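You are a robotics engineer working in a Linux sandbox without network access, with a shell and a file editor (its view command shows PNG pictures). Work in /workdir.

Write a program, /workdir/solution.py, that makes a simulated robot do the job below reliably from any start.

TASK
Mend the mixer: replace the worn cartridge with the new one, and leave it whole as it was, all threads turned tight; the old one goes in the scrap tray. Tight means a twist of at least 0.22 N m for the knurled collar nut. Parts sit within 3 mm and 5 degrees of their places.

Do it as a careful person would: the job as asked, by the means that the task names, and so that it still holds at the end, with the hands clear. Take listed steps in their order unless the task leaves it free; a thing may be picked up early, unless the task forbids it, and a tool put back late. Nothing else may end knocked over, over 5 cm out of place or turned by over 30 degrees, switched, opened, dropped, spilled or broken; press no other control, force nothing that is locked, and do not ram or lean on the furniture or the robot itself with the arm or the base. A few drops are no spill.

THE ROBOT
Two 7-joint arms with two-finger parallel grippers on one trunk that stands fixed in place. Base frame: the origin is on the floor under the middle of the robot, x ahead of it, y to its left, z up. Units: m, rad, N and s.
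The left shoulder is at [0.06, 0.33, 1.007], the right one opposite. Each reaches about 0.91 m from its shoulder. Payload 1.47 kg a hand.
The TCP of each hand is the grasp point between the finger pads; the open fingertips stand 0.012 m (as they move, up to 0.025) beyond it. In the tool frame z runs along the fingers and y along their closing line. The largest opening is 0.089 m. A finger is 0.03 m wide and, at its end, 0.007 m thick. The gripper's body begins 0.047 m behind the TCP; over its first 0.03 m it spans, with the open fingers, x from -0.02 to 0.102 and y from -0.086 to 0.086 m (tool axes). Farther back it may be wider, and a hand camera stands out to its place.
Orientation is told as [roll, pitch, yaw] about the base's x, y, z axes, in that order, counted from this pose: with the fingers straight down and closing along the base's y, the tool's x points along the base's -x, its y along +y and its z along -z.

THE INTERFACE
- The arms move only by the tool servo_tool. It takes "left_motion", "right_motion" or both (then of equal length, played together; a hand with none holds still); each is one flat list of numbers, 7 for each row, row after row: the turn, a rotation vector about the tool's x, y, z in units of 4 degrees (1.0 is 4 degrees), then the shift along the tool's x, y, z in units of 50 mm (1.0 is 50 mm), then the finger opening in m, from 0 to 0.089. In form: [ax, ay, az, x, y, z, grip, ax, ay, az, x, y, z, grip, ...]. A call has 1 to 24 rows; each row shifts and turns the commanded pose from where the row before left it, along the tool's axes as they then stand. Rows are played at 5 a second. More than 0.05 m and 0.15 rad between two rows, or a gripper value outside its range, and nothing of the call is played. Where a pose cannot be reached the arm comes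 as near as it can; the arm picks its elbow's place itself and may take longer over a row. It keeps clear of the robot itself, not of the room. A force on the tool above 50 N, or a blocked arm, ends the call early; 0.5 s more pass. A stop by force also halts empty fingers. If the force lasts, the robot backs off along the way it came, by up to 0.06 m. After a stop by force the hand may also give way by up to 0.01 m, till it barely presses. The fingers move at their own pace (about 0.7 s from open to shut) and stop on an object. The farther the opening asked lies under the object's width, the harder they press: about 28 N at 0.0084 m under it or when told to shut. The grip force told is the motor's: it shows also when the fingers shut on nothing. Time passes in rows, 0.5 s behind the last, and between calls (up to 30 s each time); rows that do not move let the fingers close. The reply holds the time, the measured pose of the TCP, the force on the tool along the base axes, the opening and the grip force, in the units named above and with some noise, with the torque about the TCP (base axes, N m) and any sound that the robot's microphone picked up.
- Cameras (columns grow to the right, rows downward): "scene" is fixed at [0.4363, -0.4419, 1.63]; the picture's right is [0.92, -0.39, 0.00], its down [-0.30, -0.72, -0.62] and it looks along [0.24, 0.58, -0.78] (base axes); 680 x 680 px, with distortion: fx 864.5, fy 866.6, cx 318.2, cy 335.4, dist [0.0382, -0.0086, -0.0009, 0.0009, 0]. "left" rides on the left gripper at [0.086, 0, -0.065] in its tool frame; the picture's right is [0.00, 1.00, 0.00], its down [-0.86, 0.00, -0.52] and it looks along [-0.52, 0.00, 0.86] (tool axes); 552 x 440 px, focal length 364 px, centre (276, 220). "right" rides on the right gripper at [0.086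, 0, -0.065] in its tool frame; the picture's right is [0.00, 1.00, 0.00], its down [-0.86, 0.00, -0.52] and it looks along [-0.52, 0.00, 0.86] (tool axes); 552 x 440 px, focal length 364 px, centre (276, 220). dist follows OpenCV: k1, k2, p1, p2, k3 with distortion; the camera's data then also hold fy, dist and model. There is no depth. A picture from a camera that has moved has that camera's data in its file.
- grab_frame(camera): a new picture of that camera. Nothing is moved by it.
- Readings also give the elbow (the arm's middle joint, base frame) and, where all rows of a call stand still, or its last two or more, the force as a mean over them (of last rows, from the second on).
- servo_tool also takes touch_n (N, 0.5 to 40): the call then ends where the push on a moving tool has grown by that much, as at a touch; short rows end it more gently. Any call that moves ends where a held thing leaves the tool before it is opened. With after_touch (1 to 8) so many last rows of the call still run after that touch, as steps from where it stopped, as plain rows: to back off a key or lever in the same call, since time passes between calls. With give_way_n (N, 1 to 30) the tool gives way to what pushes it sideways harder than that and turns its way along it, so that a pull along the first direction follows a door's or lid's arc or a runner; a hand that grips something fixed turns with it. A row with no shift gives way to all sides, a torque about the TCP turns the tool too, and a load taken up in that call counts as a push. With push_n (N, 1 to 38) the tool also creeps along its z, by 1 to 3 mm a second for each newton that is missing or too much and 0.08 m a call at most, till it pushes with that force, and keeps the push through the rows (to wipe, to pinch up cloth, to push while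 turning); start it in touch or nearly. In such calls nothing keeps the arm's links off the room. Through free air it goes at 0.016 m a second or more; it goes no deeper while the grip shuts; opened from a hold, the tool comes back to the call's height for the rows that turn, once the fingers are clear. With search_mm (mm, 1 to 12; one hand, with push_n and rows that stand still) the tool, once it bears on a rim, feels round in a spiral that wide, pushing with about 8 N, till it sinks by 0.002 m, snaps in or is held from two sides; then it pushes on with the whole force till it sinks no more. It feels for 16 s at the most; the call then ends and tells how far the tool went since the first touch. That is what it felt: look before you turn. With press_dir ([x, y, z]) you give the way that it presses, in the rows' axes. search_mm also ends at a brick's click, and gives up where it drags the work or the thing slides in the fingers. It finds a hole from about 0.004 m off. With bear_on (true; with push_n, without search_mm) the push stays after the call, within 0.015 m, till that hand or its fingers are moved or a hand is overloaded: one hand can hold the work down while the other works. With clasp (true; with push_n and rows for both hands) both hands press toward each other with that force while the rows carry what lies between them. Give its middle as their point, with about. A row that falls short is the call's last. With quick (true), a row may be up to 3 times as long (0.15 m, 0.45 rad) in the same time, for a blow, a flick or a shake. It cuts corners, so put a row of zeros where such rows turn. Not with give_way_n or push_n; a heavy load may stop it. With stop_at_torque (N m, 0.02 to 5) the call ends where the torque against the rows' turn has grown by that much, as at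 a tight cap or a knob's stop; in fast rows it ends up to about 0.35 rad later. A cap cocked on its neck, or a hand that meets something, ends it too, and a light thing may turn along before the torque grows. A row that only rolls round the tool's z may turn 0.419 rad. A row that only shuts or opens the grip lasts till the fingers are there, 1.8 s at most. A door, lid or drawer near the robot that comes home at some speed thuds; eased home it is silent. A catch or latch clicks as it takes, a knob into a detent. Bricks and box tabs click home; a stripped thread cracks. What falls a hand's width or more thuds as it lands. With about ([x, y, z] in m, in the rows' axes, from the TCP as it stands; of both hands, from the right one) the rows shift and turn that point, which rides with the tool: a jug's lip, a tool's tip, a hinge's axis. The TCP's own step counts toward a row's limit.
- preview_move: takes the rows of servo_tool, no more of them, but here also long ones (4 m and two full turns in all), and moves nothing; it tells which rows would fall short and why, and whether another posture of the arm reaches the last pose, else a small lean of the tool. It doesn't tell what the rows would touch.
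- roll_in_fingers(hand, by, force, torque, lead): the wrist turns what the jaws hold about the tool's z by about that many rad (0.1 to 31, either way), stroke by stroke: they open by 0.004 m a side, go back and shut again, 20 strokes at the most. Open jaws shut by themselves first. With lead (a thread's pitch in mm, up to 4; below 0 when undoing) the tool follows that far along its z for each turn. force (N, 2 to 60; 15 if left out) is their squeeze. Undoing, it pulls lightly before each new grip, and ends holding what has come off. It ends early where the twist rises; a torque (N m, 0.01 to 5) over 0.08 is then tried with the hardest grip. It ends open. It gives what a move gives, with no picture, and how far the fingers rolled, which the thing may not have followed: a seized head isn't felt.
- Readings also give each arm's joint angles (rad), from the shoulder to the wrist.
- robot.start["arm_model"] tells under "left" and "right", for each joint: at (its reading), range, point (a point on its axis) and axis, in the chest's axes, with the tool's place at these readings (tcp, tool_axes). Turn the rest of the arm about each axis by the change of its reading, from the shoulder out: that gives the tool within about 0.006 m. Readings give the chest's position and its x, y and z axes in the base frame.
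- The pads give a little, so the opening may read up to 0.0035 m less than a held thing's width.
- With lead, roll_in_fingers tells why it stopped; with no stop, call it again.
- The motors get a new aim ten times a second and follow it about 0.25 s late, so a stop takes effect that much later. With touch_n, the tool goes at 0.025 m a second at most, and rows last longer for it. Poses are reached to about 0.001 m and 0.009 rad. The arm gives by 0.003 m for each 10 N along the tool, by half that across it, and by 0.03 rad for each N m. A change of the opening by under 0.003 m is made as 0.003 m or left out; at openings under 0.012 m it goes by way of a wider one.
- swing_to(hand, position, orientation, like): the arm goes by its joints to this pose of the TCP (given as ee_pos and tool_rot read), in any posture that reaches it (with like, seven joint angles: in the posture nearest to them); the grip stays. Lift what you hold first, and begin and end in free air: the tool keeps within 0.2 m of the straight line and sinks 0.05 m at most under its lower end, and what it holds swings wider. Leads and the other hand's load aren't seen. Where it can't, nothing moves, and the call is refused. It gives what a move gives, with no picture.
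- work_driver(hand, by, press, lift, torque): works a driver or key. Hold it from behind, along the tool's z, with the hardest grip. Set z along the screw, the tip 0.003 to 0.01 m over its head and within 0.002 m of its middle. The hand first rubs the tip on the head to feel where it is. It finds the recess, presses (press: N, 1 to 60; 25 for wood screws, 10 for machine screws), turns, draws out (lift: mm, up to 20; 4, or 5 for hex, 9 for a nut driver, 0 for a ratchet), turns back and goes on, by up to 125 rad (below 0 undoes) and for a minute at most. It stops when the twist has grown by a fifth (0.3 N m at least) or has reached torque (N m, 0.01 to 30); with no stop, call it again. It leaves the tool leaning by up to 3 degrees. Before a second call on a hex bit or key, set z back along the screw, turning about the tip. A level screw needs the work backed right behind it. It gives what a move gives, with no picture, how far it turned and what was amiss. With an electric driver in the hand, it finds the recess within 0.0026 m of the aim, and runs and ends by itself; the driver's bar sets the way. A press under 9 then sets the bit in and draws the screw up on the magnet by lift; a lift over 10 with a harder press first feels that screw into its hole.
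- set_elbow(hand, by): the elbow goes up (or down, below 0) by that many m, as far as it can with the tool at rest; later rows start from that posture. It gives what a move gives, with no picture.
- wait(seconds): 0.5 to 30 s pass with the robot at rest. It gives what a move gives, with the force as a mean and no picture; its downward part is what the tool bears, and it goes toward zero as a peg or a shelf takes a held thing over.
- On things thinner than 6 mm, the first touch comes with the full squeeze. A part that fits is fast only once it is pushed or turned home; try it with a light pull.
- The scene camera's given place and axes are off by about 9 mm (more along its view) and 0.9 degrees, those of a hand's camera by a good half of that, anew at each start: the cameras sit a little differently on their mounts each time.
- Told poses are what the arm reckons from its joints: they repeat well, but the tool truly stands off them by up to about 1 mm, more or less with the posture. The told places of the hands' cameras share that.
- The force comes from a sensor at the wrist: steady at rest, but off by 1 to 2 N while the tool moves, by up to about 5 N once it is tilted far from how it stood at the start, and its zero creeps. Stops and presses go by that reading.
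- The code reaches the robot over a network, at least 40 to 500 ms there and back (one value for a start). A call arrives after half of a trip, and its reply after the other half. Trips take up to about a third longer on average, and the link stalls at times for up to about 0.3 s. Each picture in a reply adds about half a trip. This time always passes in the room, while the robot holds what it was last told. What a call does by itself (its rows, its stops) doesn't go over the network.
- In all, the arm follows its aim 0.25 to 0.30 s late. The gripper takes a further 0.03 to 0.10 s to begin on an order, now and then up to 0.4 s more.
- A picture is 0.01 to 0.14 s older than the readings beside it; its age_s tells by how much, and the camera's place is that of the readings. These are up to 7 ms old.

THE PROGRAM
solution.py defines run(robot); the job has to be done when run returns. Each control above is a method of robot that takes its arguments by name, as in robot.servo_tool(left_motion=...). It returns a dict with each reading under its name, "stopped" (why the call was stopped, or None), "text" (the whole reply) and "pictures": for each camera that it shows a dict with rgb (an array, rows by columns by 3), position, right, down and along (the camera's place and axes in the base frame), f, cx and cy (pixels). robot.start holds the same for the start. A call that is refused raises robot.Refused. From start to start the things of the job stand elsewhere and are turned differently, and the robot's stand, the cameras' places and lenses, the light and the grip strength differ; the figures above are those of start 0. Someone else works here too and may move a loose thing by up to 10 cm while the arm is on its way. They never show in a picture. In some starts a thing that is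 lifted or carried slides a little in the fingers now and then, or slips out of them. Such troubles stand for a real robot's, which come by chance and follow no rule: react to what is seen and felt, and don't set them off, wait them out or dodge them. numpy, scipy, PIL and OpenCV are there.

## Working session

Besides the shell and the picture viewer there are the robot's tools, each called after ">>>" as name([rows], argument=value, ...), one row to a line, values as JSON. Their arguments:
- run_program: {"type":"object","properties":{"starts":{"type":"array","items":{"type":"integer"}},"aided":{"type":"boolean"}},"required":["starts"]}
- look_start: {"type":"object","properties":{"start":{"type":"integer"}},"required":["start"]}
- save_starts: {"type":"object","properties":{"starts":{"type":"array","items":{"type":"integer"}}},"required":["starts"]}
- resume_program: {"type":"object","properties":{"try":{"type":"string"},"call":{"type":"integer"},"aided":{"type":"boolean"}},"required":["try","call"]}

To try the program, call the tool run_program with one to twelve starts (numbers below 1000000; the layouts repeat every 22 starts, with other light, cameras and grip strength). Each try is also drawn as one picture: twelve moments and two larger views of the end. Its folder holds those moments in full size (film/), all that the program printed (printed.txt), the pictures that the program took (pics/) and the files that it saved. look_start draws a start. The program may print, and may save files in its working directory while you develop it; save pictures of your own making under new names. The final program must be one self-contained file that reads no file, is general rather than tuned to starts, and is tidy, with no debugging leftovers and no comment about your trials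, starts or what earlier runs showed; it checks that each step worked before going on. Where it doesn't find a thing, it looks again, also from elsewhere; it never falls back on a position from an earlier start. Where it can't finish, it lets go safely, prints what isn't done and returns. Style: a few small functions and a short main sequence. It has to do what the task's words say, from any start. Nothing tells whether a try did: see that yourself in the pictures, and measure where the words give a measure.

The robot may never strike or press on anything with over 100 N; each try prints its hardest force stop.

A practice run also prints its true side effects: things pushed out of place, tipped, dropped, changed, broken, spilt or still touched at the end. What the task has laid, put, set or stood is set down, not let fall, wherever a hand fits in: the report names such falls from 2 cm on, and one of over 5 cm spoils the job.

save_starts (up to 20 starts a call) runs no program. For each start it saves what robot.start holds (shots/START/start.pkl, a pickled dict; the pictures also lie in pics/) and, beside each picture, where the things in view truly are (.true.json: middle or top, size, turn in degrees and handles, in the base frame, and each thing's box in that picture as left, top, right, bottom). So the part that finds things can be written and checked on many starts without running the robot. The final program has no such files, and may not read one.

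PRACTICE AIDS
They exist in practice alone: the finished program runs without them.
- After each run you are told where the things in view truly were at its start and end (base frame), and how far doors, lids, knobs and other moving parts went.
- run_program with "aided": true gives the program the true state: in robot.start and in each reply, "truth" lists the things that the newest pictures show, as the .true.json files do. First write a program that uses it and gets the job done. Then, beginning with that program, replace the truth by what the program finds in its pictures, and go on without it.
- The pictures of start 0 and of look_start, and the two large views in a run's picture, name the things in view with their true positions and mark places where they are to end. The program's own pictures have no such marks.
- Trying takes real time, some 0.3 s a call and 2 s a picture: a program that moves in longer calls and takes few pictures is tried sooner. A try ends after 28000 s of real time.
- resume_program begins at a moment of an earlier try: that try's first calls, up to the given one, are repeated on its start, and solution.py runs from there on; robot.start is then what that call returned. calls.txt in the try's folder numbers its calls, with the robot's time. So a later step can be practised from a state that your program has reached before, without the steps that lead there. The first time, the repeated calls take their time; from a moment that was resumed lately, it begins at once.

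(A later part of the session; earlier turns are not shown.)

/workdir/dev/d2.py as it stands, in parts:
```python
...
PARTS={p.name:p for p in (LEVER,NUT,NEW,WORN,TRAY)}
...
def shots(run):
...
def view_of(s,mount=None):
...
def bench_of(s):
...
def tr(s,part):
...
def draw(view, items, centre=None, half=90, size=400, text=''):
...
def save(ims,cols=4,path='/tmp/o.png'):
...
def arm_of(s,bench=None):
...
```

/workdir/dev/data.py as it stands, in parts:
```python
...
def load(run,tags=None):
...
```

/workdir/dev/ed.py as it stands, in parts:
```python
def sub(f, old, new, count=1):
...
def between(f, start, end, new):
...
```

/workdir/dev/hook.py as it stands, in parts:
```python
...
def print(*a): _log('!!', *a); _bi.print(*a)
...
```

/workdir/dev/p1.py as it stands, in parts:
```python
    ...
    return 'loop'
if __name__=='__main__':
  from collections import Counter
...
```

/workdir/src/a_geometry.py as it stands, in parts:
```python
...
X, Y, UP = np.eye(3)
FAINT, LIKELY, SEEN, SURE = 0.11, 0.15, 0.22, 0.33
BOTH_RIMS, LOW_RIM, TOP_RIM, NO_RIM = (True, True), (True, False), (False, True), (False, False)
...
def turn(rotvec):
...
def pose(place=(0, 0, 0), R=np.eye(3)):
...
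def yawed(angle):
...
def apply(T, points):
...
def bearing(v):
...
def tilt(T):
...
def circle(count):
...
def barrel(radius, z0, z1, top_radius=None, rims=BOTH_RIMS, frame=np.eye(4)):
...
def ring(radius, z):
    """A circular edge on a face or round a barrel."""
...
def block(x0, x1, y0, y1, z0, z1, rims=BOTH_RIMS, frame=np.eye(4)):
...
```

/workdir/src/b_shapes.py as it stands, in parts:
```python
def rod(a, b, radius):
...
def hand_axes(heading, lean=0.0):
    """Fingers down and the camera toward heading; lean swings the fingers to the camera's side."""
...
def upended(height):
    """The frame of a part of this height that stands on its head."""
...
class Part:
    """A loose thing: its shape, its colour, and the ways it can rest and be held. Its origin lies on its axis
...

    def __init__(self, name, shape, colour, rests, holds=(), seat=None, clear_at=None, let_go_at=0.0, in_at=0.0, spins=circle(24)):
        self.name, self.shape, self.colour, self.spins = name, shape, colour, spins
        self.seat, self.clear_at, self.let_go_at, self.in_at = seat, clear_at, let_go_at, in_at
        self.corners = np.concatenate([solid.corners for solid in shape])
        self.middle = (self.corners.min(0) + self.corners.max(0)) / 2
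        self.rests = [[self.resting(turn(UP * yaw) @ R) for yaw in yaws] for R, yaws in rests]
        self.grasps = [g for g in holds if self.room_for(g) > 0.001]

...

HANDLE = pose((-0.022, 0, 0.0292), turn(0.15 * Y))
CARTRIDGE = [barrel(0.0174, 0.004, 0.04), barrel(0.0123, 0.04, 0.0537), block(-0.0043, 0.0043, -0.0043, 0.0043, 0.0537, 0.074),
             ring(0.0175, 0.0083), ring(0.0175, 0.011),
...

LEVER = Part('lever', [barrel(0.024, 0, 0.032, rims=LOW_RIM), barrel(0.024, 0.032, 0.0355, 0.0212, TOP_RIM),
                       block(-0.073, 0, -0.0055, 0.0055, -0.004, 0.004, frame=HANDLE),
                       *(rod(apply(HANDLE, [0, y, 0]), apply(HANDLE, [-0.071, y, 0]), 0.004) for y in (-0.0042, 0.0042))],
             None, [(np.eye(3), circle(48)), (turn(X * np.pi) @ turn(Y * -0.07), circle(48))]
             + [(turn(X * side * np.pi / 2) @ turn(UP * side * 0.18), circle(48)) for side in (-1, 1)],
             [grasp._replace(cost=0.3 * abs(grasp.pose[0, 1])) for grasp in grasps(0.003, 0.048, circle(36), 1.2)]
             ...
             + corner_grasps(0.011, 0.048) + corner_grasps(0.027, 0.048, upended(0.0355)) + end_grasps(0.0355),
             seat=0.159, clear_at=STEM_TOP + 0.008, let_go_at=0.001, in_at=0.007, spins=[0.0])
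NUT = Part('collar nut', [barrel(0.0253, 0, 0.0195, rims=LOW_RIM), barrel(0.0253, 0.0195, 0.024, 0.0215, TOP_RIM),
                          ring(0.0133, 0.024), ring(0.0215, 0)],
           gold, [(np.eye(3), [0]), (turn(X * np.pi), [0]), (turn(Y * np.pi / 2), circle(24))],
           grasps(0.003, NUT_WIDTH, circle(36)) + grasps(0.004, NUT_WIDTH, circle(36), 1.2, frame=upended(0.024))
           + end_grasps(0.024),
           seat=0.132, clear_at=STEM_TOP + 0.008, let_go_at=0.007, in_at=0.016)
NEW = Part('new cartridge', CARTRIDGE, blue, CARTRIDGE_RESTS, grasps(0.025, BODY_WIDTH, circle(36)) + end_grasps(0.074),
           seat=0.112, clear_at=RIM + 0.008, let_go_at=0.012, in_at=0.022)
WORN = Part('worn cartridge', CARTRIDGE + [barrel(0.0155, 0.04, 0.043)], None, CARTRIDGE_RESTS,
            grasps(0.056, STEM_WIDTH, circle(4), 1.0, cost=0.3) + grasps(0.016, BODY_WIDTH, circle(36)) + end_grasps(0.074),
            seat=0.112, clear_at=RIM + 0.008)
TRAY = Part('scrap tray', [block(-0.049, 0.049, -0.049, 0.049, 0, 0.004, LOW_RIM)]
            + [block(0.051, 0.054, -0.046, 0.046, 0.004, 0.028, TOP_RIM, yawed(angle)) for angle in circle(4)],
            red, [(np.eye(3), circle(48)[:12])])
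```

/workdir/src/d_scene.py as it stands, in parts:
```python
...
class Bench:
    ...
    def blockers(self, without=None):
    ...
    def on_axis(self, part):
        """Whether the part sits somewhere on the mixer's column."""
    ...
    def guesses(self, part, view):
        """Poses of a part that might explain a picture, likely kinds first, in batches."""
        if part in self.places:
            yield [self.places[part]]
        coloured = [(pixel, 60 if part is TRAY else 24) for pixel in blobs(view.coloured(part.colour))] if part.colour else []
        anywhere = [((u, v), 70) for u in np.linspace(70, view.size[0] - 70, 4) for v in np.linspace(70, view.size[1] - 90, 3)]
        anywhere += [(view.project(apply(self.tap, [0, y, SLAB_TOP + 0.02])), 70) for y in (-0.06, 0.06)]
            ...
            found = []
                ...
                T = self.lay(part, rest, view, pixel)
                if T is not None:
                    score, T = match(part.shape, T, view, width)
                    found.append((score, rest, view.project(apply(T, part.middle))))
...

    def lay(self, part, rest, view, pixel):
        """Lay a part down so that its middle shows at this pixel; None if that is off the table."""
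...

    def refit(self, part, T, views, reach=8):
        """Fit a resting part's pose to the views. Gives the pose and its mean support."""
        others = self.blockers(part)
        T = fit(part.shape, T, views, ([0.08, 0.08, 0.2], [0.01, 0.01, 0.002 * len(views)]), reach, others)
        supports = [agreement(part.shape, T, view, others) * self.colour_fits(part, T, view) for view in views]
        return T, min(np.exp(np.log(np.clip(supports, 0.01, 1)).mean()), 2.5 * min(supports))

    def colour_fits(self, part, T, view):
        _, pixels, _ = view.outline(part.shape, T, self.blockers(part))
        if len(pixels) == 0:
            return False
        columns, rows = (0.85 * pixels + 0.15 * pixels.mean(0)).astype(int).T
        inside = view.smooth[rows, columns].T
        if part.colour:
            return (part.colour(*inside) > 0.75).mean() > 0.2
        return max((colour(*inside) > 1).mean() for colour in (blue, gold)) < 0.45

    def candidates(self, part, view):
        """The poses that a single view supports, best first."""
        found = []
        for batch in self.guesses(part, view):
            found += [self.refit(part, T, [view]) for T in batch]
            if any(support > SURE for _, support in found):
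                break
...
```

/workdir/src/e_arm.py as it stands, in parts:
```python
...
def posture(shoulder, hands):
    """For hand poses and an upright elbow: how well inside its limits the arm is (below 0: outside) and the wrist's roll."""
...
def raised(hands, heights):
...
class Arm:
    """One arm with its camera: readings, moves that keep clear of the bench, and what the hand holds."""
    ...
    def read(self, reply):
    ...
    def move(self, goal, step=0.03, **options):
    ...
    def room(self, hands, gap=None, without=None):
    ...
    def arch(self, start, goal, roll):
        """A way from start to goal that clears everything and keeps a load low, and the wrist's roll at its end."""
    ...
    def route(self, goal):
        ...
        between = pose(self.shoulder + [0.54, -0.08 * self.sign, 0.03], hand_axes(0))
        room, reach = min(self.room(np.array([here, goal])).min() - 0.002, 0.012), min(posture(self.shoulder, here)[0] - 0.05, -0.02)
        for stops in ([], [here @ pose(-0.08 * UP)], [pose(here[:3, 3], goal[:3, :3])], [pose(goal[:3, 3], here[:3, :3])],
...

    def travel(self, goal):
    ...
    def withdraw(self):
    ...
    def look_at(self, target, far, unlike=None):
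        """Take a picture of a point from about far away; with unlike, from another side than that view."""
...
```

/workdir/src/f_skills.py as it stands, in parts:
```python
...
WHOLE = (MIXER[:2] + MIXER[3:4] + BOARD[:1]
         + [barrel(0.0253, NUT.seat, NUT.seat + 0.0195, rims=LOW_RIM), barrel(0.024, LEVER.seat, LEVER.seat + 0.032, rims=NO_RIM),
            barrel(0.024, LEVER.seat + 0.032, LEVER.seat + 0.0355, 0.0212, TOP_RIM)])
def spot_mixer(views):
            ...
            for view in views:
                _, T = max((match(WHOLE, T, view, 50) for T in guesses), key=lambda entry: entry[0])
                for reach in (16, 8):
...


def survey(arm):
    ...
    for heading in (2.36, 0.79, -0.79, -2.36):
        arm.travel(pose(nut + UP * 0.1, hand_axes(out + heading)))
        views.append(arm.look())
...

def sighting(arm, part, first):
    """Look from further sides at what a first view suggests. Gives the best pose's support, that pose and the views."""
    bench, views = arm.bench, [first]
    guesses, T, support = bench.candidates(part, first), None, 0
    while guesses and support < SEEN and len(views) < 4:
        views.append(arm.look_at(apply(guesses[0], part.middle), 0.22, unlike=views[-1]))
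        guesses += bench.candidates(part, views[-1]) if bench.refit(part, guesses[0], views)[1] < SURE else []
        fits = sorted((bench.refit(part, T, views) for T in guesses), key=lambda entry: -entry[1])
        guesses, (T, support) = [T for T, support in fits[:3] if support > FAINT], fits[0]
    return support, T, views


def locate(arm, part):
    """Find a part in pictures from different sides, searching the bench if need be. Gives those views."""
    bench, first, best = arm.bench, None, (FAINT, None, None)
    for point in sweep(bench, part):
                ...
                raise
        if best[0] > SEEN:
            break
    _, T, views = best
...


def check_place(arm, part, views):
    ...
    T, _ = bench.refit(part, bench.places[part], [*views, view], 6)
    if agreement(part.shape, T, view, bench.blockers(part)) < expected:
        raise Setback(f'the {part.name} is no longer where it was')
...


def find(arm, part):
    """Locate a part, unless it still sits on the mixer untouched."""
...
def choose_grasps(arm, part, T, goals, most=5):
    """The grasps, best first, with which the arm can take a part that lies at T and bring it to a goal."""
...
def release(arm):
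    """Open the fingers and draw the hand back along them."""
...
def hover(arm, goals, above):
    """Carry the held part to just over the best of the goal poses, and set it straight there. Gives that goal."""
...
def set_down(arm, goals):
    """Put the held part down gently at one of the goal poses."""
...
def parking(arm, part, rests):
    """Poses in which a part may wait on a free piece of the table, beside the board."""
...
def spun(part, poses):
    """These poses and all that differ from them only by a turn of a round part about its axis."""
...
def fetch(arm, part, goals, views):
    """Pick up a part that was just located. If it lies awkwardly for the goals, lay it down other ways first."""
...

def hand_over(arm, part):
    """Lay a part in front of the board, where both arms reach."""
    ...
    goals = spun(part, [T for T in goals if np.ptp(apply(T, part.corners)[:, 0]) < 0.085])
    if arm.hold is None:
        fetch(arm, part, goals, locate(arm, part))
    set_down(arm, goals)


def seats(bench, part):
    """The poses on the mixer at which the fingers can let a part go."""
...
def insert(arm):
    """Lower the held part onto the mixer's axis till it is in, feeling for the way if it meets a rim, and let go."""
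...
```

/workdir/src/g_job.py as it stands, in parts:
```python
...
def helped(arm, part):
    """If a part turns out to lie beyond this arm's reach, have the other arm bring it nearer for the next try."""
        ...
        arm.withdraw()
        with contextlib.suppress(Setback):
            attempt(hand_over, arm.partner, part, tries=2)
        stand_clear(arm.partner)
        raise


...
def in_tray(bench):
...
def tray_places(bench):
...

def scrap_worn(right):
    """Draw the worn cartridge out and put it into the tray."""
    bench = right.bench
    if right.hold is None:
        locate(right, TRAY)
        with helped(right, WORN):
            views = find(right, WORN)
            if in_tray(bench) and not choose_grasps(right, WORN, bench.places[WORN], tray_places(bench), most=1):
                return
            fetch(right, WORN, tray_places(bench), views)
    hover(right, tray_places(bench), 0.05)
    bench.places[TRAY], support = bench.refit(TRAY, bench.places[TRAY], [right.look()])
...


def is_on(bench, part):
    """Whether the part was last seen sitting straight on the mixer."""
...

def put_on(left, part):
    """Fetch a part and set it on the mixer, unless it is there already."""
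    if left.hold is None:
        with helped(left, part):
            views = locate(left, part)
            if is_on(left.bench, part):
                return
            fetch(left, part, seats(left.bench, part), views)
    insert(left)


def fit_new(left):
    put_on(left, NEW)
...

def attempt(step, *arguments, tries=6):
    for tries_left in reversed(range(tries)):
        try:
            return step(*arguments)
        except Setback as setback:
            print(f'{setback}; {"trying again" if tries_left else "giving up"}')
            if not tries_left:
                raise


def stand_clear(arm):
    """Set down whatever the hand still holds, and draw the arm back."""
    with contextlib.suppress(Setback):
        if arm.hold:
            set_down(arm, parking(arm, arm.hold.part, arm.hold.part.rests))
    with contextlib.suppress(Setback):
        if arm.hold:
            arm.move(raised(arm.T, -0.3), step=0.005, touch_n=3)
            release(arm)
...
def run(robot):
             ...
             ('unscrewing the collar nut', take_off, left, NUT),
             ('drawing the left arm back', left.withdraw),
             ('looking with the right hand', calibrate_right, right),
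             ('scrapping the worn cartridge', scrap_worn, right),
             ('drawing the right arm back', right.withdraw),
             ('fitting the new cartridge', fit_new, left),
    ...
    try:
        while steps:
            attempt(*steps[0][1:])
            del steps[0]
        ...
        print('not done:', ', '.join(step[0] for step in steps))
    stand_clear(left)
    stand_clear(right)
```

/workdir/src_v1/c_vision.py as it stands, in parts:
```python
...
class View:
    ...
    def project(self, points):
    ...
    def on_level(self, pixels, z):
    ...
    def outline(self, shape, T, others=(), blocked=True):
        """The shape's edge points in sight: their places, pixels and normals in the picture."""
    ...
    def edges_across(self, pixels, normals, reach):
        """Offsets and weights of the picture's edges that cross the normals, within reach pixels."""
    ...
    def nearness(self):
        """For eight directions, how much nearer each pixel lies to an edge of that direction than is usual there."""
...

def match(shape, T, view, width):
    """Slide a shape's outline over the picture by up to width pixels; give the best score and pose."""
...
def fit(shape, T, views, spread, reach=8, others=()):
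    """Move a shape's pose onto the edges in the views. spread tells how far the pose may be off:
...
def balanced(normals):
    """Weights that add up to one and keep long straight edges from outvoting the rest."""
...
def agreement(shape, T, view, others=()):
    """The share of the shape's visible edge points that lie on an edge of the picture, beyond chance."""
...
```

View /tmp/o.png

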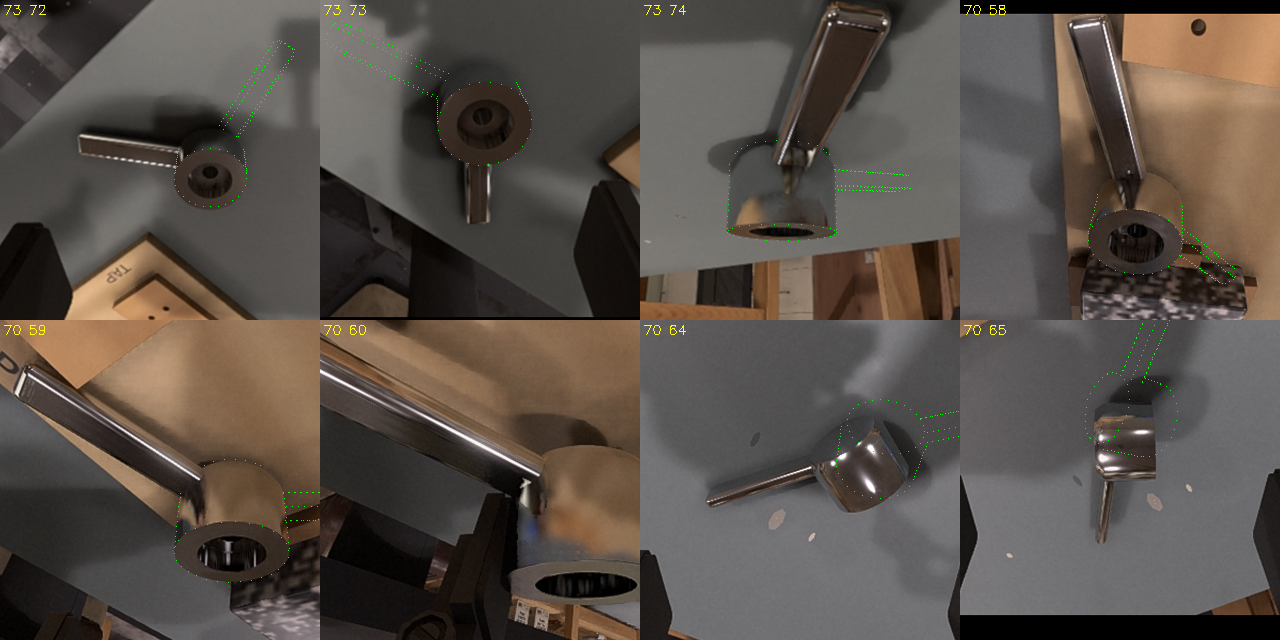

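```bash
cd /workdir && cat > dev/mkset.py <<'E'
exec(open('/workdir/dev/d2.py').read())
D=[]
for d in sorted(glob.glob('/workdir/runs/02[5-9]_*'))+sorted(glob.glob('/workdir/runs/0[3-9]*')):
    try: S=pickle.load(open(d+'/shots.pkl','rb'))[1]
    except Exception: continue
    seen={}
    for i,s in enumerate(S):
        if not s['tag'].startswith('look_at') or s['tap'] is None or s['hold'] or 'survey' in s['tag']: continue
        v=None
        for part in (LEVER,NUT,NEW,WORN):
            t=tr(s,part)
            if not t or t['centre'][2]>0.86 or t['centre'][2]<0.7: continue
            v=v or view_of(s); c=np.array(t['centre']); px=v.project(c)
            key=(part.name,tuple(np.round(c,2)))
            if np.all((px>[110,90])&(px<v.size-[110,110])) and np.linalg.norm(v.eye-c)<0.36 and seen.get(key,0)<3:
                seen[key]=seen.get(key,0)+1; D.append((d[-11:],i,part.name,s))
pickle.dump(D,open('/tmp/set.pkl','wb'))
from collections import Counter
print(Counter((n,round(tr(s,PARTS[n])['tilt']/45)) for _,_,n,s in D))
E
python3 dev/mkset.py
cat > dev/ev.py <<'E'
exec(open('/workdir/dev/d2.py').read())
from multiprocessing import Pool
D=[e for e in pickle.load(open('/tmp/set.pkl','rb')) if e[2] in sys.argv[1]]
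def one(e):
    run,i,name,s=e; part=PARTS[name]; b=bench_of(s); b.places.pop(part,None); v=view_of(s); t=tr(s,part); t0=time.time()
    C=b.candidates(part,v); out=[]
    for T in C:
        err=np.linalg.norm((apply(T,part.middle)-t['centre'])[:2]); dt=abs(np.degrees(tilt(T))-t['tilt'])
        out.append((err<0.009 and dt<12,b.refit(part,T,[v],3)[1]))
    return run,i,t['tilt'],out,time.time()-t0
R=Pool(2).map(one,D)
for k in (0,2,4):
    r=[x for x in R if round(x[2]/90)*2==k]
    if not r: continue
    good=[max([s for ok,s in x[3] if ok],default=0) for x in r]; bad=[max([s for ok,s in x[3] if not ok],default=0) for x in r]
    print(k*45,len(r),'top1',sum(bool(x[3]) and x[3][0][0] for x in r),'any',sum(g>0 for g in good),'good',np.percentile(good,[10,25,50]).round(2),'bad',np.percentile(bad,[50,90,100]).round(2),'t',round(np.mean([x[4] for x in r]),1),[(x[0][-2:],x[1],x[2]) for x in r if not(x[3] and x[3][0][0])][:8])
E
export OMP_NUM_THREADS=1 OPENBLAS_NUM_THREADS=1; time python3 dev/ev.py lever
```

```text
Counter({('lever', 0): 60, ('collar nut', 0): 57, ('new cartridge', 0): 49, ('worn cartridge', 0): 47, ('new cartridge', 2): 26, ('lever', 4): 23, ('worn cartridge', 2): 22, ('collar nut', 4): 16, ('lever', 2): 9, ('collar nut', 2): 7, ('worn cartridge', 1): 3, ('collar nut', 3): 3})
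0 60 top1 32 any 34 good [0.   0.   0.39] bad [0.38 0.48 0.6 ] t 3.8 [('50', 31, 0), ('50', 40, 0), ('49', 36, 0), ('51', 29, 0), ('51', 33, 0), ('51', 34, 0), ('52', 29, 0), ('52', 36, 0)]
90 9 top1 1 any 2 good [0. 0. 0.] bad [0.22 0.28 0.35] t 11.4 [('63', 11, 90), ('63', 15, 90), ('66', 10, 90), ('66', 12, 90), ('66', 13, 90), ('70', 63, 90), ('70', 64, 90), ('70', 65, 90)]
180 23 top1 4 any 5 good [0. 0. 0.] bad [0.43 0.53 0.61] t 3.8 [('54', 39, 175), ('54', 41, 175), ('62', 59, 175), ('64', 11, 175), ('64', 52, 175), ('68', 10, 180), ('68', 11, 180), ('68', 13, 180)]
real	3m43.150s
user	4m56.521s
sys	0m1.271s
```

```bash
cd /workdir && python3 - <<'E'
exec(open('dev/ed.py').read())
between('b',"LEVER = Part(","             None, [(np.eye(3), circle(48))",'''LEVER = Part('lever', HUB + ARM,
''')
sub('b',"""HANDLE = pose((-0.022, 0, 0.0292), turn(0.15 * Y))
""","""HUB = [barrel(0.024, 0, 0.032, rims=LOW_RIM), barrel(0.024, 0.032, 0.0355, 0.0212, TOP_RIM), ring(0.0145, 0)]
ROOT = pose((-0.022, 0, 0.0292), turn(0.15 * Y))
HANDLE = [block(-0.073, 0, -0.0055, 0.0055, -0.004, 0.004, frame=ROOT),
          *(rod(apply(ROOT, [0, y, 0]), apply(ROOT, [-0.071, y, 0]), 0.004) for y in (-0.0042, 0.0042))]
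""")
sub('b',"HUB + ARM,\n             None,","HUB + HANDLE, None,\n            ")
sub('b',"spins=[0.0])","spins=[0.0], pieces=[HUB, HANDLE])")
sub('b',"""let_go_at=0.0, in_at=0.0, spins=circle(24)):
        self.name, self.shape, self.colour, self.spins = name, shape, colour, spins
""","""let_go_at=0.0, in_at=0.0,
                 spins=circle(24), pieces=None):
        self.name, self.shape, self.colour, self.spins, self.pieces = name, shape, colour, spins, pieces or [shape]
""")
between('c','def match','def fit','''def match(pieces, T, view, width):
    """Slide the outline of a shape's pieces over the picture by up to width pixels; give the best score and pose."""
    outlines = [view.outline(piece, T, blocked=False) for piece in pieces]
    if min(len(points) for points, _, _ in outlines) < 30:
        return -1.0, T
    maps, scores = view.nearness(), 0
    for _, pixels, normals in outlines:
        (weights, directions), (columns, rows) = balanced(normals), pixels.round().astype(int).T + 100
        scores += sum(weight * maps[d, r - width:r + width + 1:2, c - width:c + width + 1:2]
                      for weight, d, r, c in zip(weights.astype(np.float32), directions, rows, columns))
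    shift = 2 * np.array(np.unravel_index(scores.argmax(), scores.shape)[::-1]) - width
    middle = outlines[0][0].mean(0)
    return scores.max(), pose(view.on_level(view.project(middle) + shift, middle[2]) - middle) @ T


''')
sub('f',"match(WHOLE, T, view, 50)","match([WHOLE], T, view, 50)")
sub('d',"match(part.shape, T, view, width)","match(part.pieces, T, view, width)")
between('d','    def refit','    def colour_fits','''    def refit(self, part, T, views, reach=8):
        """Fit a resting part's pose to the views. Gives the pose and its support."""
        T = fit(part.shape, T, views, ([0.08, 0.08, 0.2], [0.01, 0.01, 0.002 * len(views)]), reach, self.blockers(part))
        return T, self.support(part, T, views)

    def support(self, part, T, views):
        """How well the views bear out a pose; every piece of the part has to show in every view."""
        others = self.blockers(part) + [(part.shape, T)] * (len(part.pieces) > 1)
        shares = np.array([[agreement(piece, T, view, others) * self.colour_fits(part, T, view) for piece in part.pieces] for view in views])
        shares = shares.clip(0.005)
        return min(np.exp(np.log(shares).mean()), 3 * shares.min())

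    def find_handle(self, T, views):
        """Turn the lever about its hub to where the views show its handle."""
        turns = [T @ flip @ yawed(spin) for flip in (np.eye(4), upended(0.0355)) for spin in circle(120)]
        turns = [T for T in turns if apply(T, LEVER.corners)[:, 2].min() > self.tap[2, 3] - 0.008]
        others = self.blockers(LEVER) + [(HUB, T)]
        turns.sort(key=lambda T: -sum(agreement(HANDLE, T, view, others) for view in views))
        return turns[:2]

''')
sub('d',"""            found += [self.refit(part, T, [view]) for T in batch]
""","""            fits = [self.refit(part, T, [view]) for T in batch]
            if part is LEVER and fits and max(support for _, support in fits) < SURE:
                hub = max((T for T, _ in fits), key=lambda T: agreement(HUB, T, view))
                fits += [self.refit(part, T, [view]) for T in self.find_handle(hub, [view])]
            found += fits
""")
sub('f',"""    if agreement(part.shape, T, view, bench.blockers(part)) < expected:""","""    if agreement(part.shape, T, view, bench.blockers(part)) < expected:""")
E
export OMP_NUM_THREADS=1 OPENBLAS_NUM_THREADS=1; time python3 dev/ev.py lever
```

```text
0 60 top1 47 any 51 good [0.   0.36 0.45] bad [0.   0.3  0.41] t 5.3 [('51', 29, 0), ('51', 34, 0), ('53', 29, 0), ('58', 10, 0), ('60', 10, 16), ('60', 11, 16), ('60', 38, 16), ('60', 39, 16)]
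90 9 top1 3 any 4 good [0. 0. 0.] bad [0.18 0.22 0.24] t 13.8 [('63', 11, 90), ('63', 15, 90), ('66', 10, 90), ('66', 12, 90), ('66', 13, 90), ('70', 63, 90)]
180 23 top1 21 any 21 good [0.35 0.46 0.48] bad [0.18 0.35 0.42] t 4.1 [('68', 13, 180), ('72', 13, 176)]
real	4m36.474s
user	6m59.299s
sys	0m1.424s
```

```bash
cd /workdir && cat > dev/v6.py <<'E'
exec(open('/workdir/dev/d2.py').read())
D={(e[0][-2:],e[1],e[2]):e[3] for e in pickle.load(open('/tmp/set.pkl','rb'))}
part=PARTS[sys.argv[1]]; ims=[]
for r,i in eval(sys.argv[2]):
    s=D[(str(r),i,part.name)]; b=bench_of(s); b.places.pop(part,None); v=view_of(s); t=tr(s,part); C=b.candidates(part,v)
    ims.append(draw(v,[(part.shape,T) for T in C[:1]],t['centre'],half=130,size=320,text=f"{r} {i} t{t['tilt']} {[round(float(b.support(part,T,[v])),2) for T in C]}"))
save(ims,4)
E
python3 dev/v6.py lever "[(51,29),(51,34),(58,10),(60,10),(63,11),(66,10),(66,12),(70,63)]"
```

```text
(no output)
```

View /tmp/o.png

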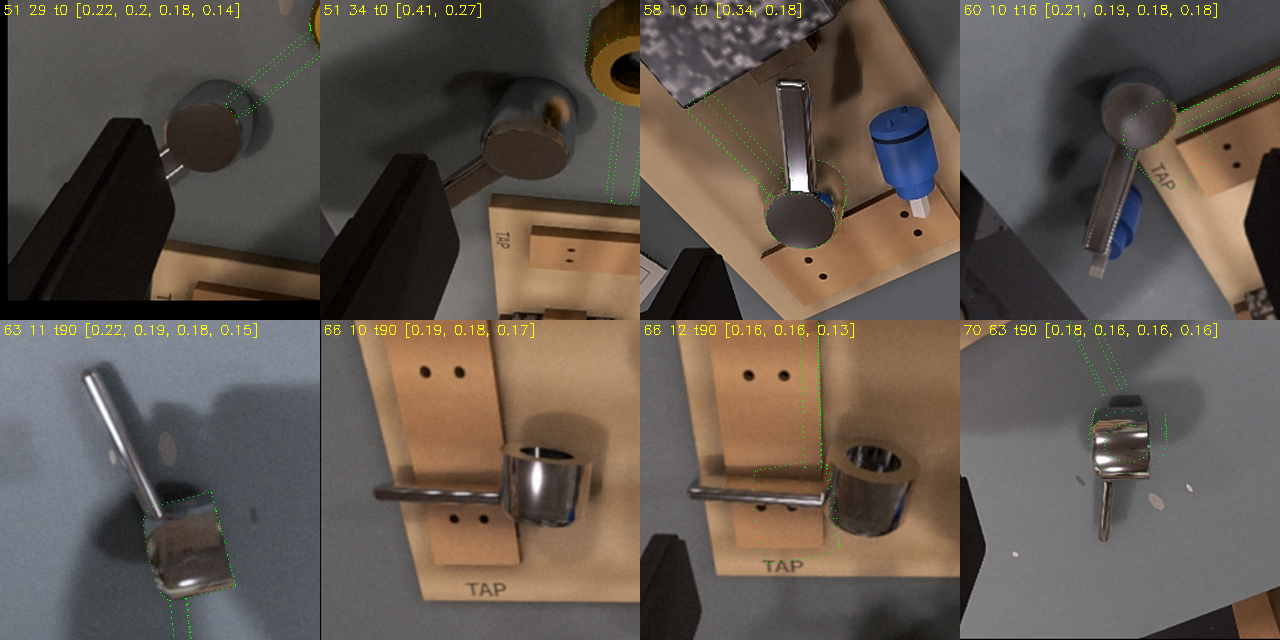

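```bash
cd /workdir && cat > dev/v7.py <<'E'
exec(open('/workdir/dev/d2.py').read())
D={(e[0][-2:],e[1],e[2]):e[3] for e in pickle.load(open('/tmp/set.pkl','rb'))}
def true_pose(s,v,b):
    t=tr(s,LEVER); c=np.array(t['centre']); k={0:[0],2:[2,3],4:[1]}[round(t['tilt']/90)*2]; out=[]
    for kk in k:
        for yaw in ([np.radians(t['yaw']+90)] if kk==0 else np.radians(t['yaw']+90)+np.array([0,np.pi])):
            T=yawed(yaw)@LEVER.rests[kk][0]; T=pose(c-apply(T,LEVER.middle))@T
            T=fit(LEVER.shape,T,[v],(0.03,0.002),4); out.append((agreement(LEVER.shape,T,v)+np.mean(v.edges_across(*v.outline(HANDLE,T)[1:],2)[1].max(1)),T))
    return max(out,key=lambda e:e[0])[1]
if __name__=='__main__':
  ims=[]
  for r,i in [(58,10),(63,11),(70,63),(54,39)]:
    s=D[(str(r),i,'lever')]; b=bench_of(s); v=view_of(s); T=true_pose(s,v,b)
    P,px,n=v.outline(HANDLE,T,[(HUB,T)]); o,w=v.edges_across(px,n,12)
    print(r,i,len(px),round(agreement(HANDLE,T,v,[(HUB,T)]),2),round(agreement(HUB,T,v),2),np.array([(w*np.exp(-0.5*((o-at)/1.2)**2)).max(1).mean() for at in range(-10,11,2)]).round(2))
    ims.append(draw(v,[(HANDLE,T)],apply(T,[-0.065,0,0.035]),half=60,size=320))
  save(ims,4)
E
python3 dev/v7.py
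```

```text
58 10 107 0.43 0.49 [0.01 0.03 0.04 0.16 0.43 0.67 0.42 0.32 0.33 0.16 0.04]
63 11 125 0.01 0.01 [0.05 0.04 0.07 0.05 0.05 0.06 0.02 0.02 0.03 0.05 0.05]
70 63 125 0.05 0.04 [0.1  0.1  0.1  0.11 0.09 0.16 0.13 0.12 0.09 0.06 0.05]
54 39 87 0.4 0.6 [0.05 0.08 0.24 0.34 0.56 0.54 0.28 0.14 0.19 0.17 0.08]
```

View /tmp/o.png

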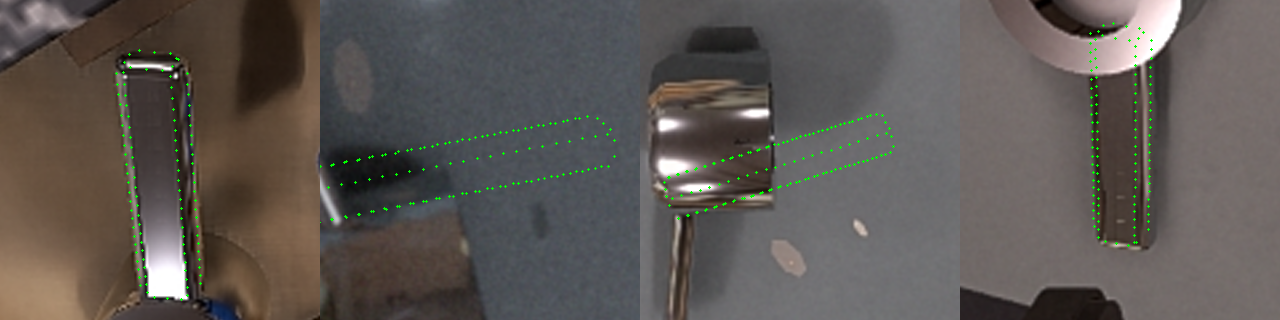

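```bash
cd /workdir && python3 - <<'E'
exec(open('dev/ed.py').read())
between('b','HANDLE = [block','CARTRIDGE = [','''HANDLE = [rod(apply(ROOT, [-0.003, y, 0]), apply(ROOT, [-0.071, y, 0]), 0.004) for y in (-0.0042, 0, 0.0042)]
''')
sub('b',"HUB + HANDLE, None,","HUB + HANDLE + [block(-0.073, 0, -0.0055, 0.0055, -0.004, 0.004, frame=ROOT)], None,")
sub('d',"self.blockers(part) + [(part.shape, T)] * (len(part.pieces) > 1)","self.blockers(part) + [(HUB, T)] * (part is LEVER)")
sub('d',"if part is LEVER and fits and max(support for _, support in fits) < SURE:","if part is LEVER and fits:")
E
export OMP_NUM_THREADS=1 OPENBLAS_NUM_THREADS=1; time python3 dev/ev.py lever
```

```text
0 60 top1 53 any 54 good [0.28 0.39 0.46] bad [0.19 0.31 0.37] t 3.8 [('50', 31, 0), ('51', 29, 0), ('57', 30, 0), ('60', 38, 16), ('70', 10, 18), ('70', 11, 18), ('70', 13, 18)]
90 9 top1 2 any 4 good [0. 0. 0.] bad [0.18 0.24 0.28] t 11.5 [('63', 15, 90), ('66', 10, 90), ('66', 12, 90), ('66', 13, 90), ('70', 63, 90), ('70', 64, 90), ('70', 65, 90)]
180 23 top1 20 any 20 good [0.07 0.42 0.5 ] bad [0.23 0.3  0.36] t 4.2 [('54', 39, 175), ('72', 14, 176), ('73', 10, 175)]
real	3m51.401s
user	6m33.861s
sys	0m1.154s
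```

```bash
cd /workdir && cat > dev/v8.py <<'E'
exec(open('/workdir/dev/d2.py').read())
D=[e for e in pickle.load(open('/tmp/set.pkl','rb')) if e[2]=='lever' and tr(e[3],LEVER)['tilt']==90]
ims=[]
for run,i,_,s in D[:2]+D[3:]:
    b=bench_of(s); b.places.pop(LEVER,None); v=view_of(s); c=np.array(tr(s,LEVER)['centre'])
    sc,T=max((match(LEVER.pieces,pose(c-apply(r,LEVER.middle))@r,v,4) for k in (2,3) for r in LEVER.rests[k]),key=lambda e:e[0])
    T,sup=b.refit(LEVER,T,[v]); 
    found=[]
    for k,rests in enumerate(LEVER.rests):
        found.append(max(match(LEVER.pieces,b.lay(LEVER,r,v,p),v,70)[0] for r in rests[::2] for p in [(u,w) for u in np.linspace(70,482,4) for w in (70,210,350)] if b.lay(LEVER,r,v,p) is not None))
    print(run[-2:],i,'match',round(sc,2),'best anywhere',np.round(found,2),'sup',round(sup,2),[round(agreement(p,T,v,[(HUB,T)]),2) for p in LEVER.pieces],'grain',round(v.grain,1))
    ims.append(draw(v,[(LEVER.shape,T)],apply(T,[-0.025,0,0.02]),half=90,size=320))
save(ims,4)
E
python3 dev/v8.py
```

```text
63 11 match 0.68 best anywhere [0.58 0.57 0.53 0.57] sup 0.16 [np.float64(0.06), np.float64(0.41)] grain 2.3
63 13 match 0.77 best anywhere [0.61 0.49 0.61 0.63] sup 0.25 [np.float64(0.17), np.float64(0.37)] grain 2.4
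66 10 match 0.55 best anywhere [0.54 0.68 0.58 0.61] sup 0.02 [np.float64(-0.02), np.float64(0.31)] grain 2.4
66 12 match 0.62 best anywhere [0.61 0.64 0.58 0.76] sup 0.29 [np.float64(0.22), np.float64(0.39)] grain 2.1
66 13 match 0.65 best anywhere [0.66 0.65 0.64 0.66] sup 0.24 [np.float64(0.14), np.float64(0.41)] grain 2.1
70 63 match 0.76 best anywhere [0.63 0.63 0.6  0.61] sup 0.21 [np.float64(0.15), np.float64(0.29)] grain 1.0
70 64 match 0.8 best anywhere [0.59 0.64 0.7  0.52] sup 0.02 [np.float64(0.42), np.float64(-0.03)] grain 1.0
70 65 match 0.57 best anywhere [0.69 0.7  0.54 0.53] sup 0.17 [np.float64(0.18), np.float64(0.16)] grain 1.0
```

View /tmp/o.png

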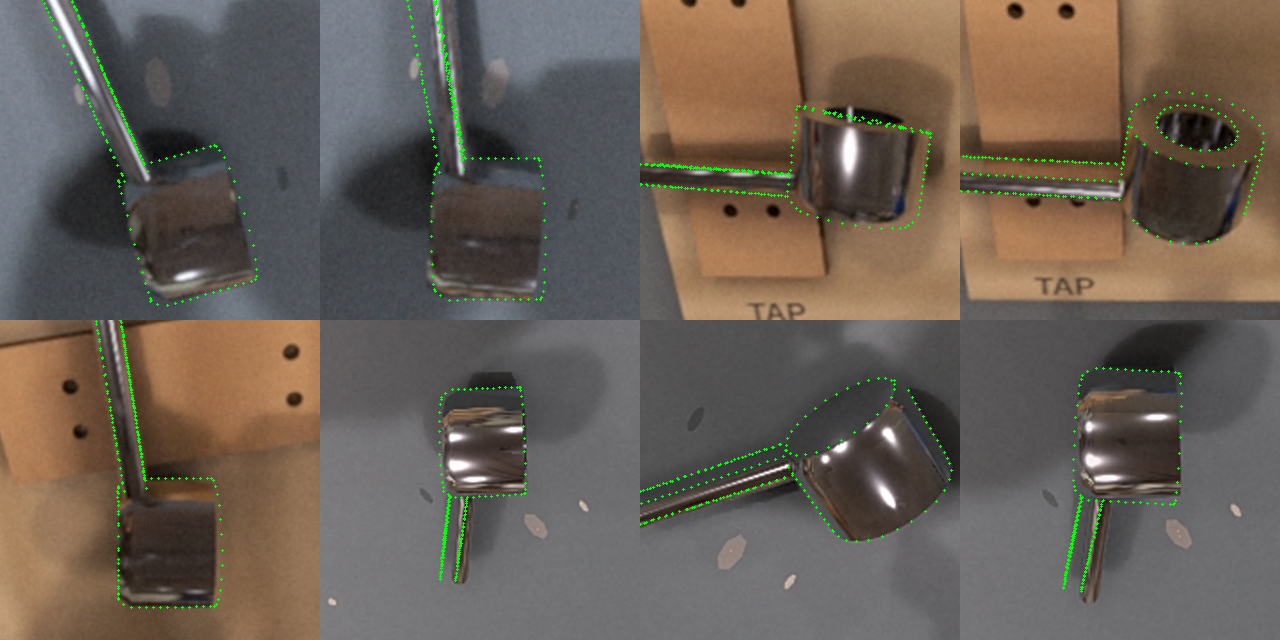

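```bash
cd /workdir && cat > dev/v9.py <<'E'
exec(open('/workdir/dev/d2.py').read())
S=shots('029_start71')
for i,s in enumerate(S[:9]): print(i,s['tag'],s['tcp'].round(2),None if s['tap'] is None else (s['tap'][:3,3].round(3),round(np.degrees(bearing(s['tap'][:3,0])))))
s=S[5]; a=arm_of(s); b=a.bench
nut, out = apply(b.tap, UP * (NUT.seat + 0.012)), bearing(b.tap[:3, 3] - a.shoulder)
for h in (2.36,0.79,-0.79,-2.36):
    g=pose(nut + UP * 0.1, hand_axes(out + h)); H,r=a.arch(a.T,g,a.roll); print(h,posture(a.shoulder,H)[0].min().round(3),posture(a.shoulder,g)[0].round(3),a.room(H).min().round(3),H[:,2,3].max().round(2))
E
python3 dev/v9.py
```

```text
0 look_at:survey [0.68 0.12 1.13] None
1 look_at:survey [0.64 0.23 1.11] None
2 survey:g [0.58 0.02 0.99] (array([0.687, 0.068, 0.744]), 0)
3 survey:g [0.68 0.08 1.04] (array([0.687, 0.068, 0.744]), 0)
4 survey:g [0.68 0.06 1.04] (array([0.687, 0.068, 0.744]), 0)
5 look_at:survey [0.64 0.23 1.11] (array([0.687, 0.068, 0.744]), 0)
6 look_at:survey [0.68 0.12 1.13] (array([0.687, 0.068, 0.744]), 0)
7 survey:g [0.58 0.02 0.99] (array([0.687, 0.067, 0.744]), 0)
8 survey:g [0.68 0.08 1.04] (array([0.687, 0.067, 0.744]), 0)
2.36 -0.037 -0.037 0.035 1.11
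0.79 -0.037 -0.037 0.038 1.11
-0.79 -0.037 -0.037 0.035 1.11
-2.36 -0.037 -0.037 0.038 1.11
```

```bash
cd /workdir && python3 - <<'E'
exec(open('dev/ed.py').read())
sub('e',"min(posture(self.shoulder, here)[0] - 0.05, -0.02)","min(posture(self.shoulder, here)[0], 0) - 0.05")
sub('f',"arm.travel(pose(nut + UP * 0.1, hand_axes(out + heading)))","arm.travel(pose(nut + turn(UP * out) @ [-0.015, 0, 0.1], hand_axes(out + heading)))")
between('f','def sighting','def locate','''def sighting(arm, part, first):
    """Look from further sides at what a first view suggests. Gives the best pose's support, that pose and the views."""
    bench, views = arm.bench, [first]
    guesses, T, support = bench.candidates(part, first), None, 0
    while guesses and support < SEEN and len(views) < 4:
        views.append(arm.look_at(apply(guesses[0], part.middle), 0.22, unlike=views[-1]))
        fits = bench.ranked(part, guesses, views)
        if fits[0][1] < SURE:
            fits = bench.ranked(part, [T for T, _ in fits[:2]] + bench.candidates(part, views[-1]), views)
        guesses, (T, support) = [T for T, support in fits[:3] if support > FAINT], fits[0]
    return support, T, views


''')
sub('f',"        if best[0] > SEEN:\n","        if best[0] > LIKELY:\n")
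sub('f',"(FAINT, None, None)","(FAINT, None, None)")
sub('d',"""            fits = [self.refit(part, T, [view]) for T in batch]
            if part is LEVER and fits:
                hub = max((T for T, _ in fits), key=lambda T: agreement(HUB, T, view))
                fits += [self.refit(part, T, [view]) for T in self.find_handle(hub, [view])]
            found += fits
""","""            found += self.ranked(part, batch, [view])
""")
sub('d',"    def colour_fits",'''    def ranked(self, part, guesses, views):
        """The guesses fitted to the views, each with its support, best first."""
        fits = [self.refit(part, T, views) for T in guesses]
        if part is LEVER and fits:
            hub = max((T for T, _ in fits), key=lambda T: sum(agreement(HUB, T, view) for view in views))
            fits += [self.refit(part, T, views) for T in self.find_handle(hub, views)]
        return sorted(fits, key=lambda entry: -entry[1])

    def colour_fits''')
sub('f','def hand_over(arm, part):','''def lay_aside(arm):
    """Free the hand: park what it holds or, failing that, lower it where it is."""
    with contextlib.suppress(Setback):
        if arm.hold:
            part = arm.hold.part
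            set_down(arm, spun(part, parking(arm, part, part.rests)))
    if arm.hold:
        arm.move(raised(arm.T, -0.3), step=0.005, touch_n=3)
        release(arm)


def hand_over(arm, part):''')
sub('f',"""    if arm.hold is None:
        fetch(arm, part, goals, locate(arm, part))
    set_down(arm, goals)
""","""    lay_aside(arm)
    fetch(arm, part, goals, locate(arm, part))
    set_down(arm, goals)
""")
between('g','def scrap_worn','    hover(right','''def scrap_worn(right):
    """Draw the worn cartridge out and stand or lay it in the tray."""
    bench = right.bench
    lay_aside(right)
    locate(right, TRAY)
    with helped(right, WORN):
        views = find(right, WORN)
        if in_tray(bench) and not choose_grasps(right, WORN, bench.places[WORN], tray_places(bench), most=1):
            return
        fetch(right, WORN, tray_places(bench), views)
''')
between('g','def put_on','def fit_new','''def put_on(left, part):
    """Fetch a part and set it on the mixer, unless it is there already."""
    lay_aside(left)
    with helped(left, part):
        views = locate(left, part)
        if is_on(left.bench, part):
            return
        fetch(left, part, seats(left.bench, part), views)
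    insert(left)


''')
between('g','def stand_clear','def run','''def stand_clear(arm):
    """Set down whatever the hand still holds, and draw the arm back."""
    for step in (lay_aside, Arm.withdraw):
        with contextlib.suppress(Setback):
            step(arm)


''')
between('g',"    try:\n        while steps",None,'''    undone, can_go_on = [], True
    for name, step, *arguments in steps:
        if not (can_go_on and attempt(step, *arguments)):
            undone.append(name)
            can_go_on = can_go_on and step is scrap_worn and not bench.on_axis(WORN)
    stand_clear(left)
    stand_clear(right)
    if undone:
        print('not done:', ', '.join(undone))
''')
between('g','def attempt','def stand_clear','''def attempt(step, *arguments, tries=6):
    """Try a step till it works. False if it never does."""
    for _ in range(tries):
        try:
            step(*arguments)
            return True
        except Setback as setback:
            print(setback)
    return False


''')
sub('g',"""        with contextlib.suppress(Setback):
            attempt(hand_over, arm.partner, part, tries=2)
""","""        attempt(hand_over, arm.partner, part, tries=2)
""")
sub('g',"('drawing the right arm back', right.withdraw)","('drawing the right arm back', clear_away, right)")
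sub('g',"('drawing the left arm back', left.withdraw)","('drawing the left arm back', clear_away, left)")
between('g','def stand_clear','def run','''def clear_away(arm):
    """Set down whatever the hand still holds, and draw the arm back."""
    lay_aside(arm)
    arm.withdraw()


''')
sub('g',"        stand_clear(arm.partner)\n","        attempt(clear_away, arm.partner)\n")
sub('g',"""    stand_clear(left)
    stand_clear(right)
""","""    for arm in (left, right):
        attempt(clear_away, arm)
""")
E
sed -i "s/^def print(\*a): .*/def print(*a):\n    _log('!!', *a)\n    if 'not done' in str(a[0]): _bi.print(' '.join(map(str, a))[:50])/" dev/hook.py
sed -i "s/^_WHICH = .*/_WHICH = ('lever', 'collar nut')/" dev/drop.py; dev/build dev/drop.py; sed -n '/^def insert/,$p' src/f_skills.py | head -3
```

```text
1672 solution.py
def insert(arm):
    """Lower the held part onto the mixer's axis till it is in, feeling for the way if it meets a rim, and let go."""
    bench, part = arm.bench, arm.hold.part
```

>>> run_program(starts=[71,74,75,76,77,78], aided=true)

```text
start 71: the program ran to its end; ended at 939 s after 505 calls; force stops 0; side effects: none; picture: runs/030_start71/film.png
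truly, at the start (base frame, m): new cartridge middle [0.57, 0.207, 0.777], turned 88.0 degrees; knurled collar nut middle [0.68, 0.07, 0.884], turned -90.0 degrees; tap lever middle [0.644, 0.07, 0.921], turned -90.0 degrees; scrap tray inside top [0.755, -0.162, 0.756], turned -90.0 degrees
truly, at the end (base frame, m): knurled collar nut middle [0.681, 0.07, 0.885], turned 72.0 degrees; tap lever middle [0.645, 0.07, 0.921], turned -90.0 degrees; worn cartridge middle [0.757, -0.161, 0.793], turned -90.0 degrees; scrap tray inside top [0.755, -0.162, 0.756], turned -90.0 degrees

start 74: the program ran to its end; ended at 1090 s after 610 calls; force stops 0; side effects: none; picture: runs/030_start74/film.png
truly, at the start (base frame, m): new cartridge middle [0.576, 0.379, 0.757], turned -79.0 degrees; knurled collar nut middle [0.68, 0.17, 0.884], turned -90.0 degrees; tap lever middle [0.644, 0.17, 0.921], turned -90.0 degrees; scrap tray inside top [0.755, -0.062, 0.756], turned -90.0 degrees; mixer tap middle [0.68, 0.126, 0.819], turned -90.0 degrees
truly, at the end (base frame, m): knurled collar nut middle [0.68, 0.17, 0.885], turned 10.0 degrees; tap lever middle [0.644, 0.171, 0.921], turned -93.0 degrees; worn cartridge middle [0.753, -0.064, 0.793], turned -30.0 degrees; scrap tray inside top [0.755, -0.062, 0.756], turned -90.0 degrees

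start 75: the program ran to its end; ended at 111 s after 72 calls; force stops 0; side effects: none; picture: runs/030_start75/film.png
truly, at the start (base frame, m): new cartridge middle [0.585, 0.43, 0.777], turned -129.0 degrees; knurled collar nut middle [0.68, 0.17, 0.884], turned -90.0 degrees; tap lever middle [0.644, 0.17, 0.921], turned -90.0 degrees; scrap tray inside top [0.755, -0.062, 0.756], turned -90.0 degrees
truly, at the end (base frame, m): new cartridge middle [0.585, 0.43, 0.777], turned -129.0 degrees; knurled collar nut middle [0.68, 0.17, 0.884], turned -90.0 degrees; tap lever middle [0.644, 0.17, 0.922], turned -89.0 degrees; worn cartridge middle [0.68, 0.17, 0.889], turned -90.0 degrees; scrap tray inside top [0.755, -0.062, 0.756], turned -90.0 degrees
not done: taking the lever off, unscrewing the col

start 76: the program ran to its end; ended at 121 s after 70 calls; force stops 0; side effects: none; picture: runs/030_start76/film.png
truly, at the start (base frame, m): new cartridge middle [0.672, 0.337, 0.789], turned -8.0 degrees; knurled collar nut middle [0.68, 0.17, 0.884], turned -90.0 degrees; tap lever middle [0.644, 0.17, 0.921], turned -90.0 degrees; scrap tray inside top [0.755, -0.062, 0.756], turned -90.0 degrees
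truly, at the end (base frame, m): new cartridge middle [0.672, 0.337, 0.789], turned -9.0 degrees; knurled collar nut middle [0.68, 0.17, 0.884], turned -90.0 degrees; tap lever middle [0.644, 0.17, 0.922], turned -90.0 degrees; worn cartridge middle [0.68, 0.17, 0.889], turned -90.0 degrees; scrap tray inside top [0.755, -0.062, 0.756], turned -90.0 degrees
not done: taking the lever off, unscrewing the col

start 77: the program ran to its end; ended at 2404 s after 1001 calls; force stops 0; side effects: none; picture: runs/030_start77/film.png
truly, at the start (base frame, m): new cartridge middle [0.569, 0.224, 0.777], turned 163.0 degrees; knurled collar nut middle [0.68, 0.07, 0.884], turned -90.0 degrees; tap lever middle [0.644, 0.07, 0.921], turned -90.0 degrees; scrap tray inside top [0.755, -0.162, 0.756], turned -90.0 degrees
truly, at the end (base frame, m): knurled collar nut middle [0.68, 0.07, 0.885], turned 11.0 degrees; tap lever middle [0.644, 0.071, 0.921], turned -91.0 degrees; worn cartridge middle [0.76, -0.163, 0.793], turned -90.0 degrees; scrap tray inside top [0.755, -0.162, 0.756], turned -90.0 degrees

start 78: the program ran to its end; ended at 931 s after 562 calls; force stops 0; side effects: tap lever was dropped, not set down; tap collar was dropped, not set down; picture: runs/030_start78/film.png
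truly, at the start (base frame, m): new cartridge middle [0.729, 0.241, 0.789], turned 138.0 degrees; knurled collar nut middle [0.68, 0.07, 0.884], turned -90.0 degrees; tap lever middle [0.644, 0.07, 0.921], turned -90.0 degrees; scrap tray inside top [0.755, -0.162, 0.756], turned -90.0 degrees
truly, at the end (base frame, m): knurled collar nut middle [0.68, 0.07, 0.885], turned -180.0 degrees; tap lever middle [0.645, 0.069, 0.921], turned -88.0 degrees; worn cartridge middle [0.756, -0.164, 0.793], turned -105.0 degrees; scrap tray inside top [0.755, -0.162, 0.756], turned -90.0 degrees
```

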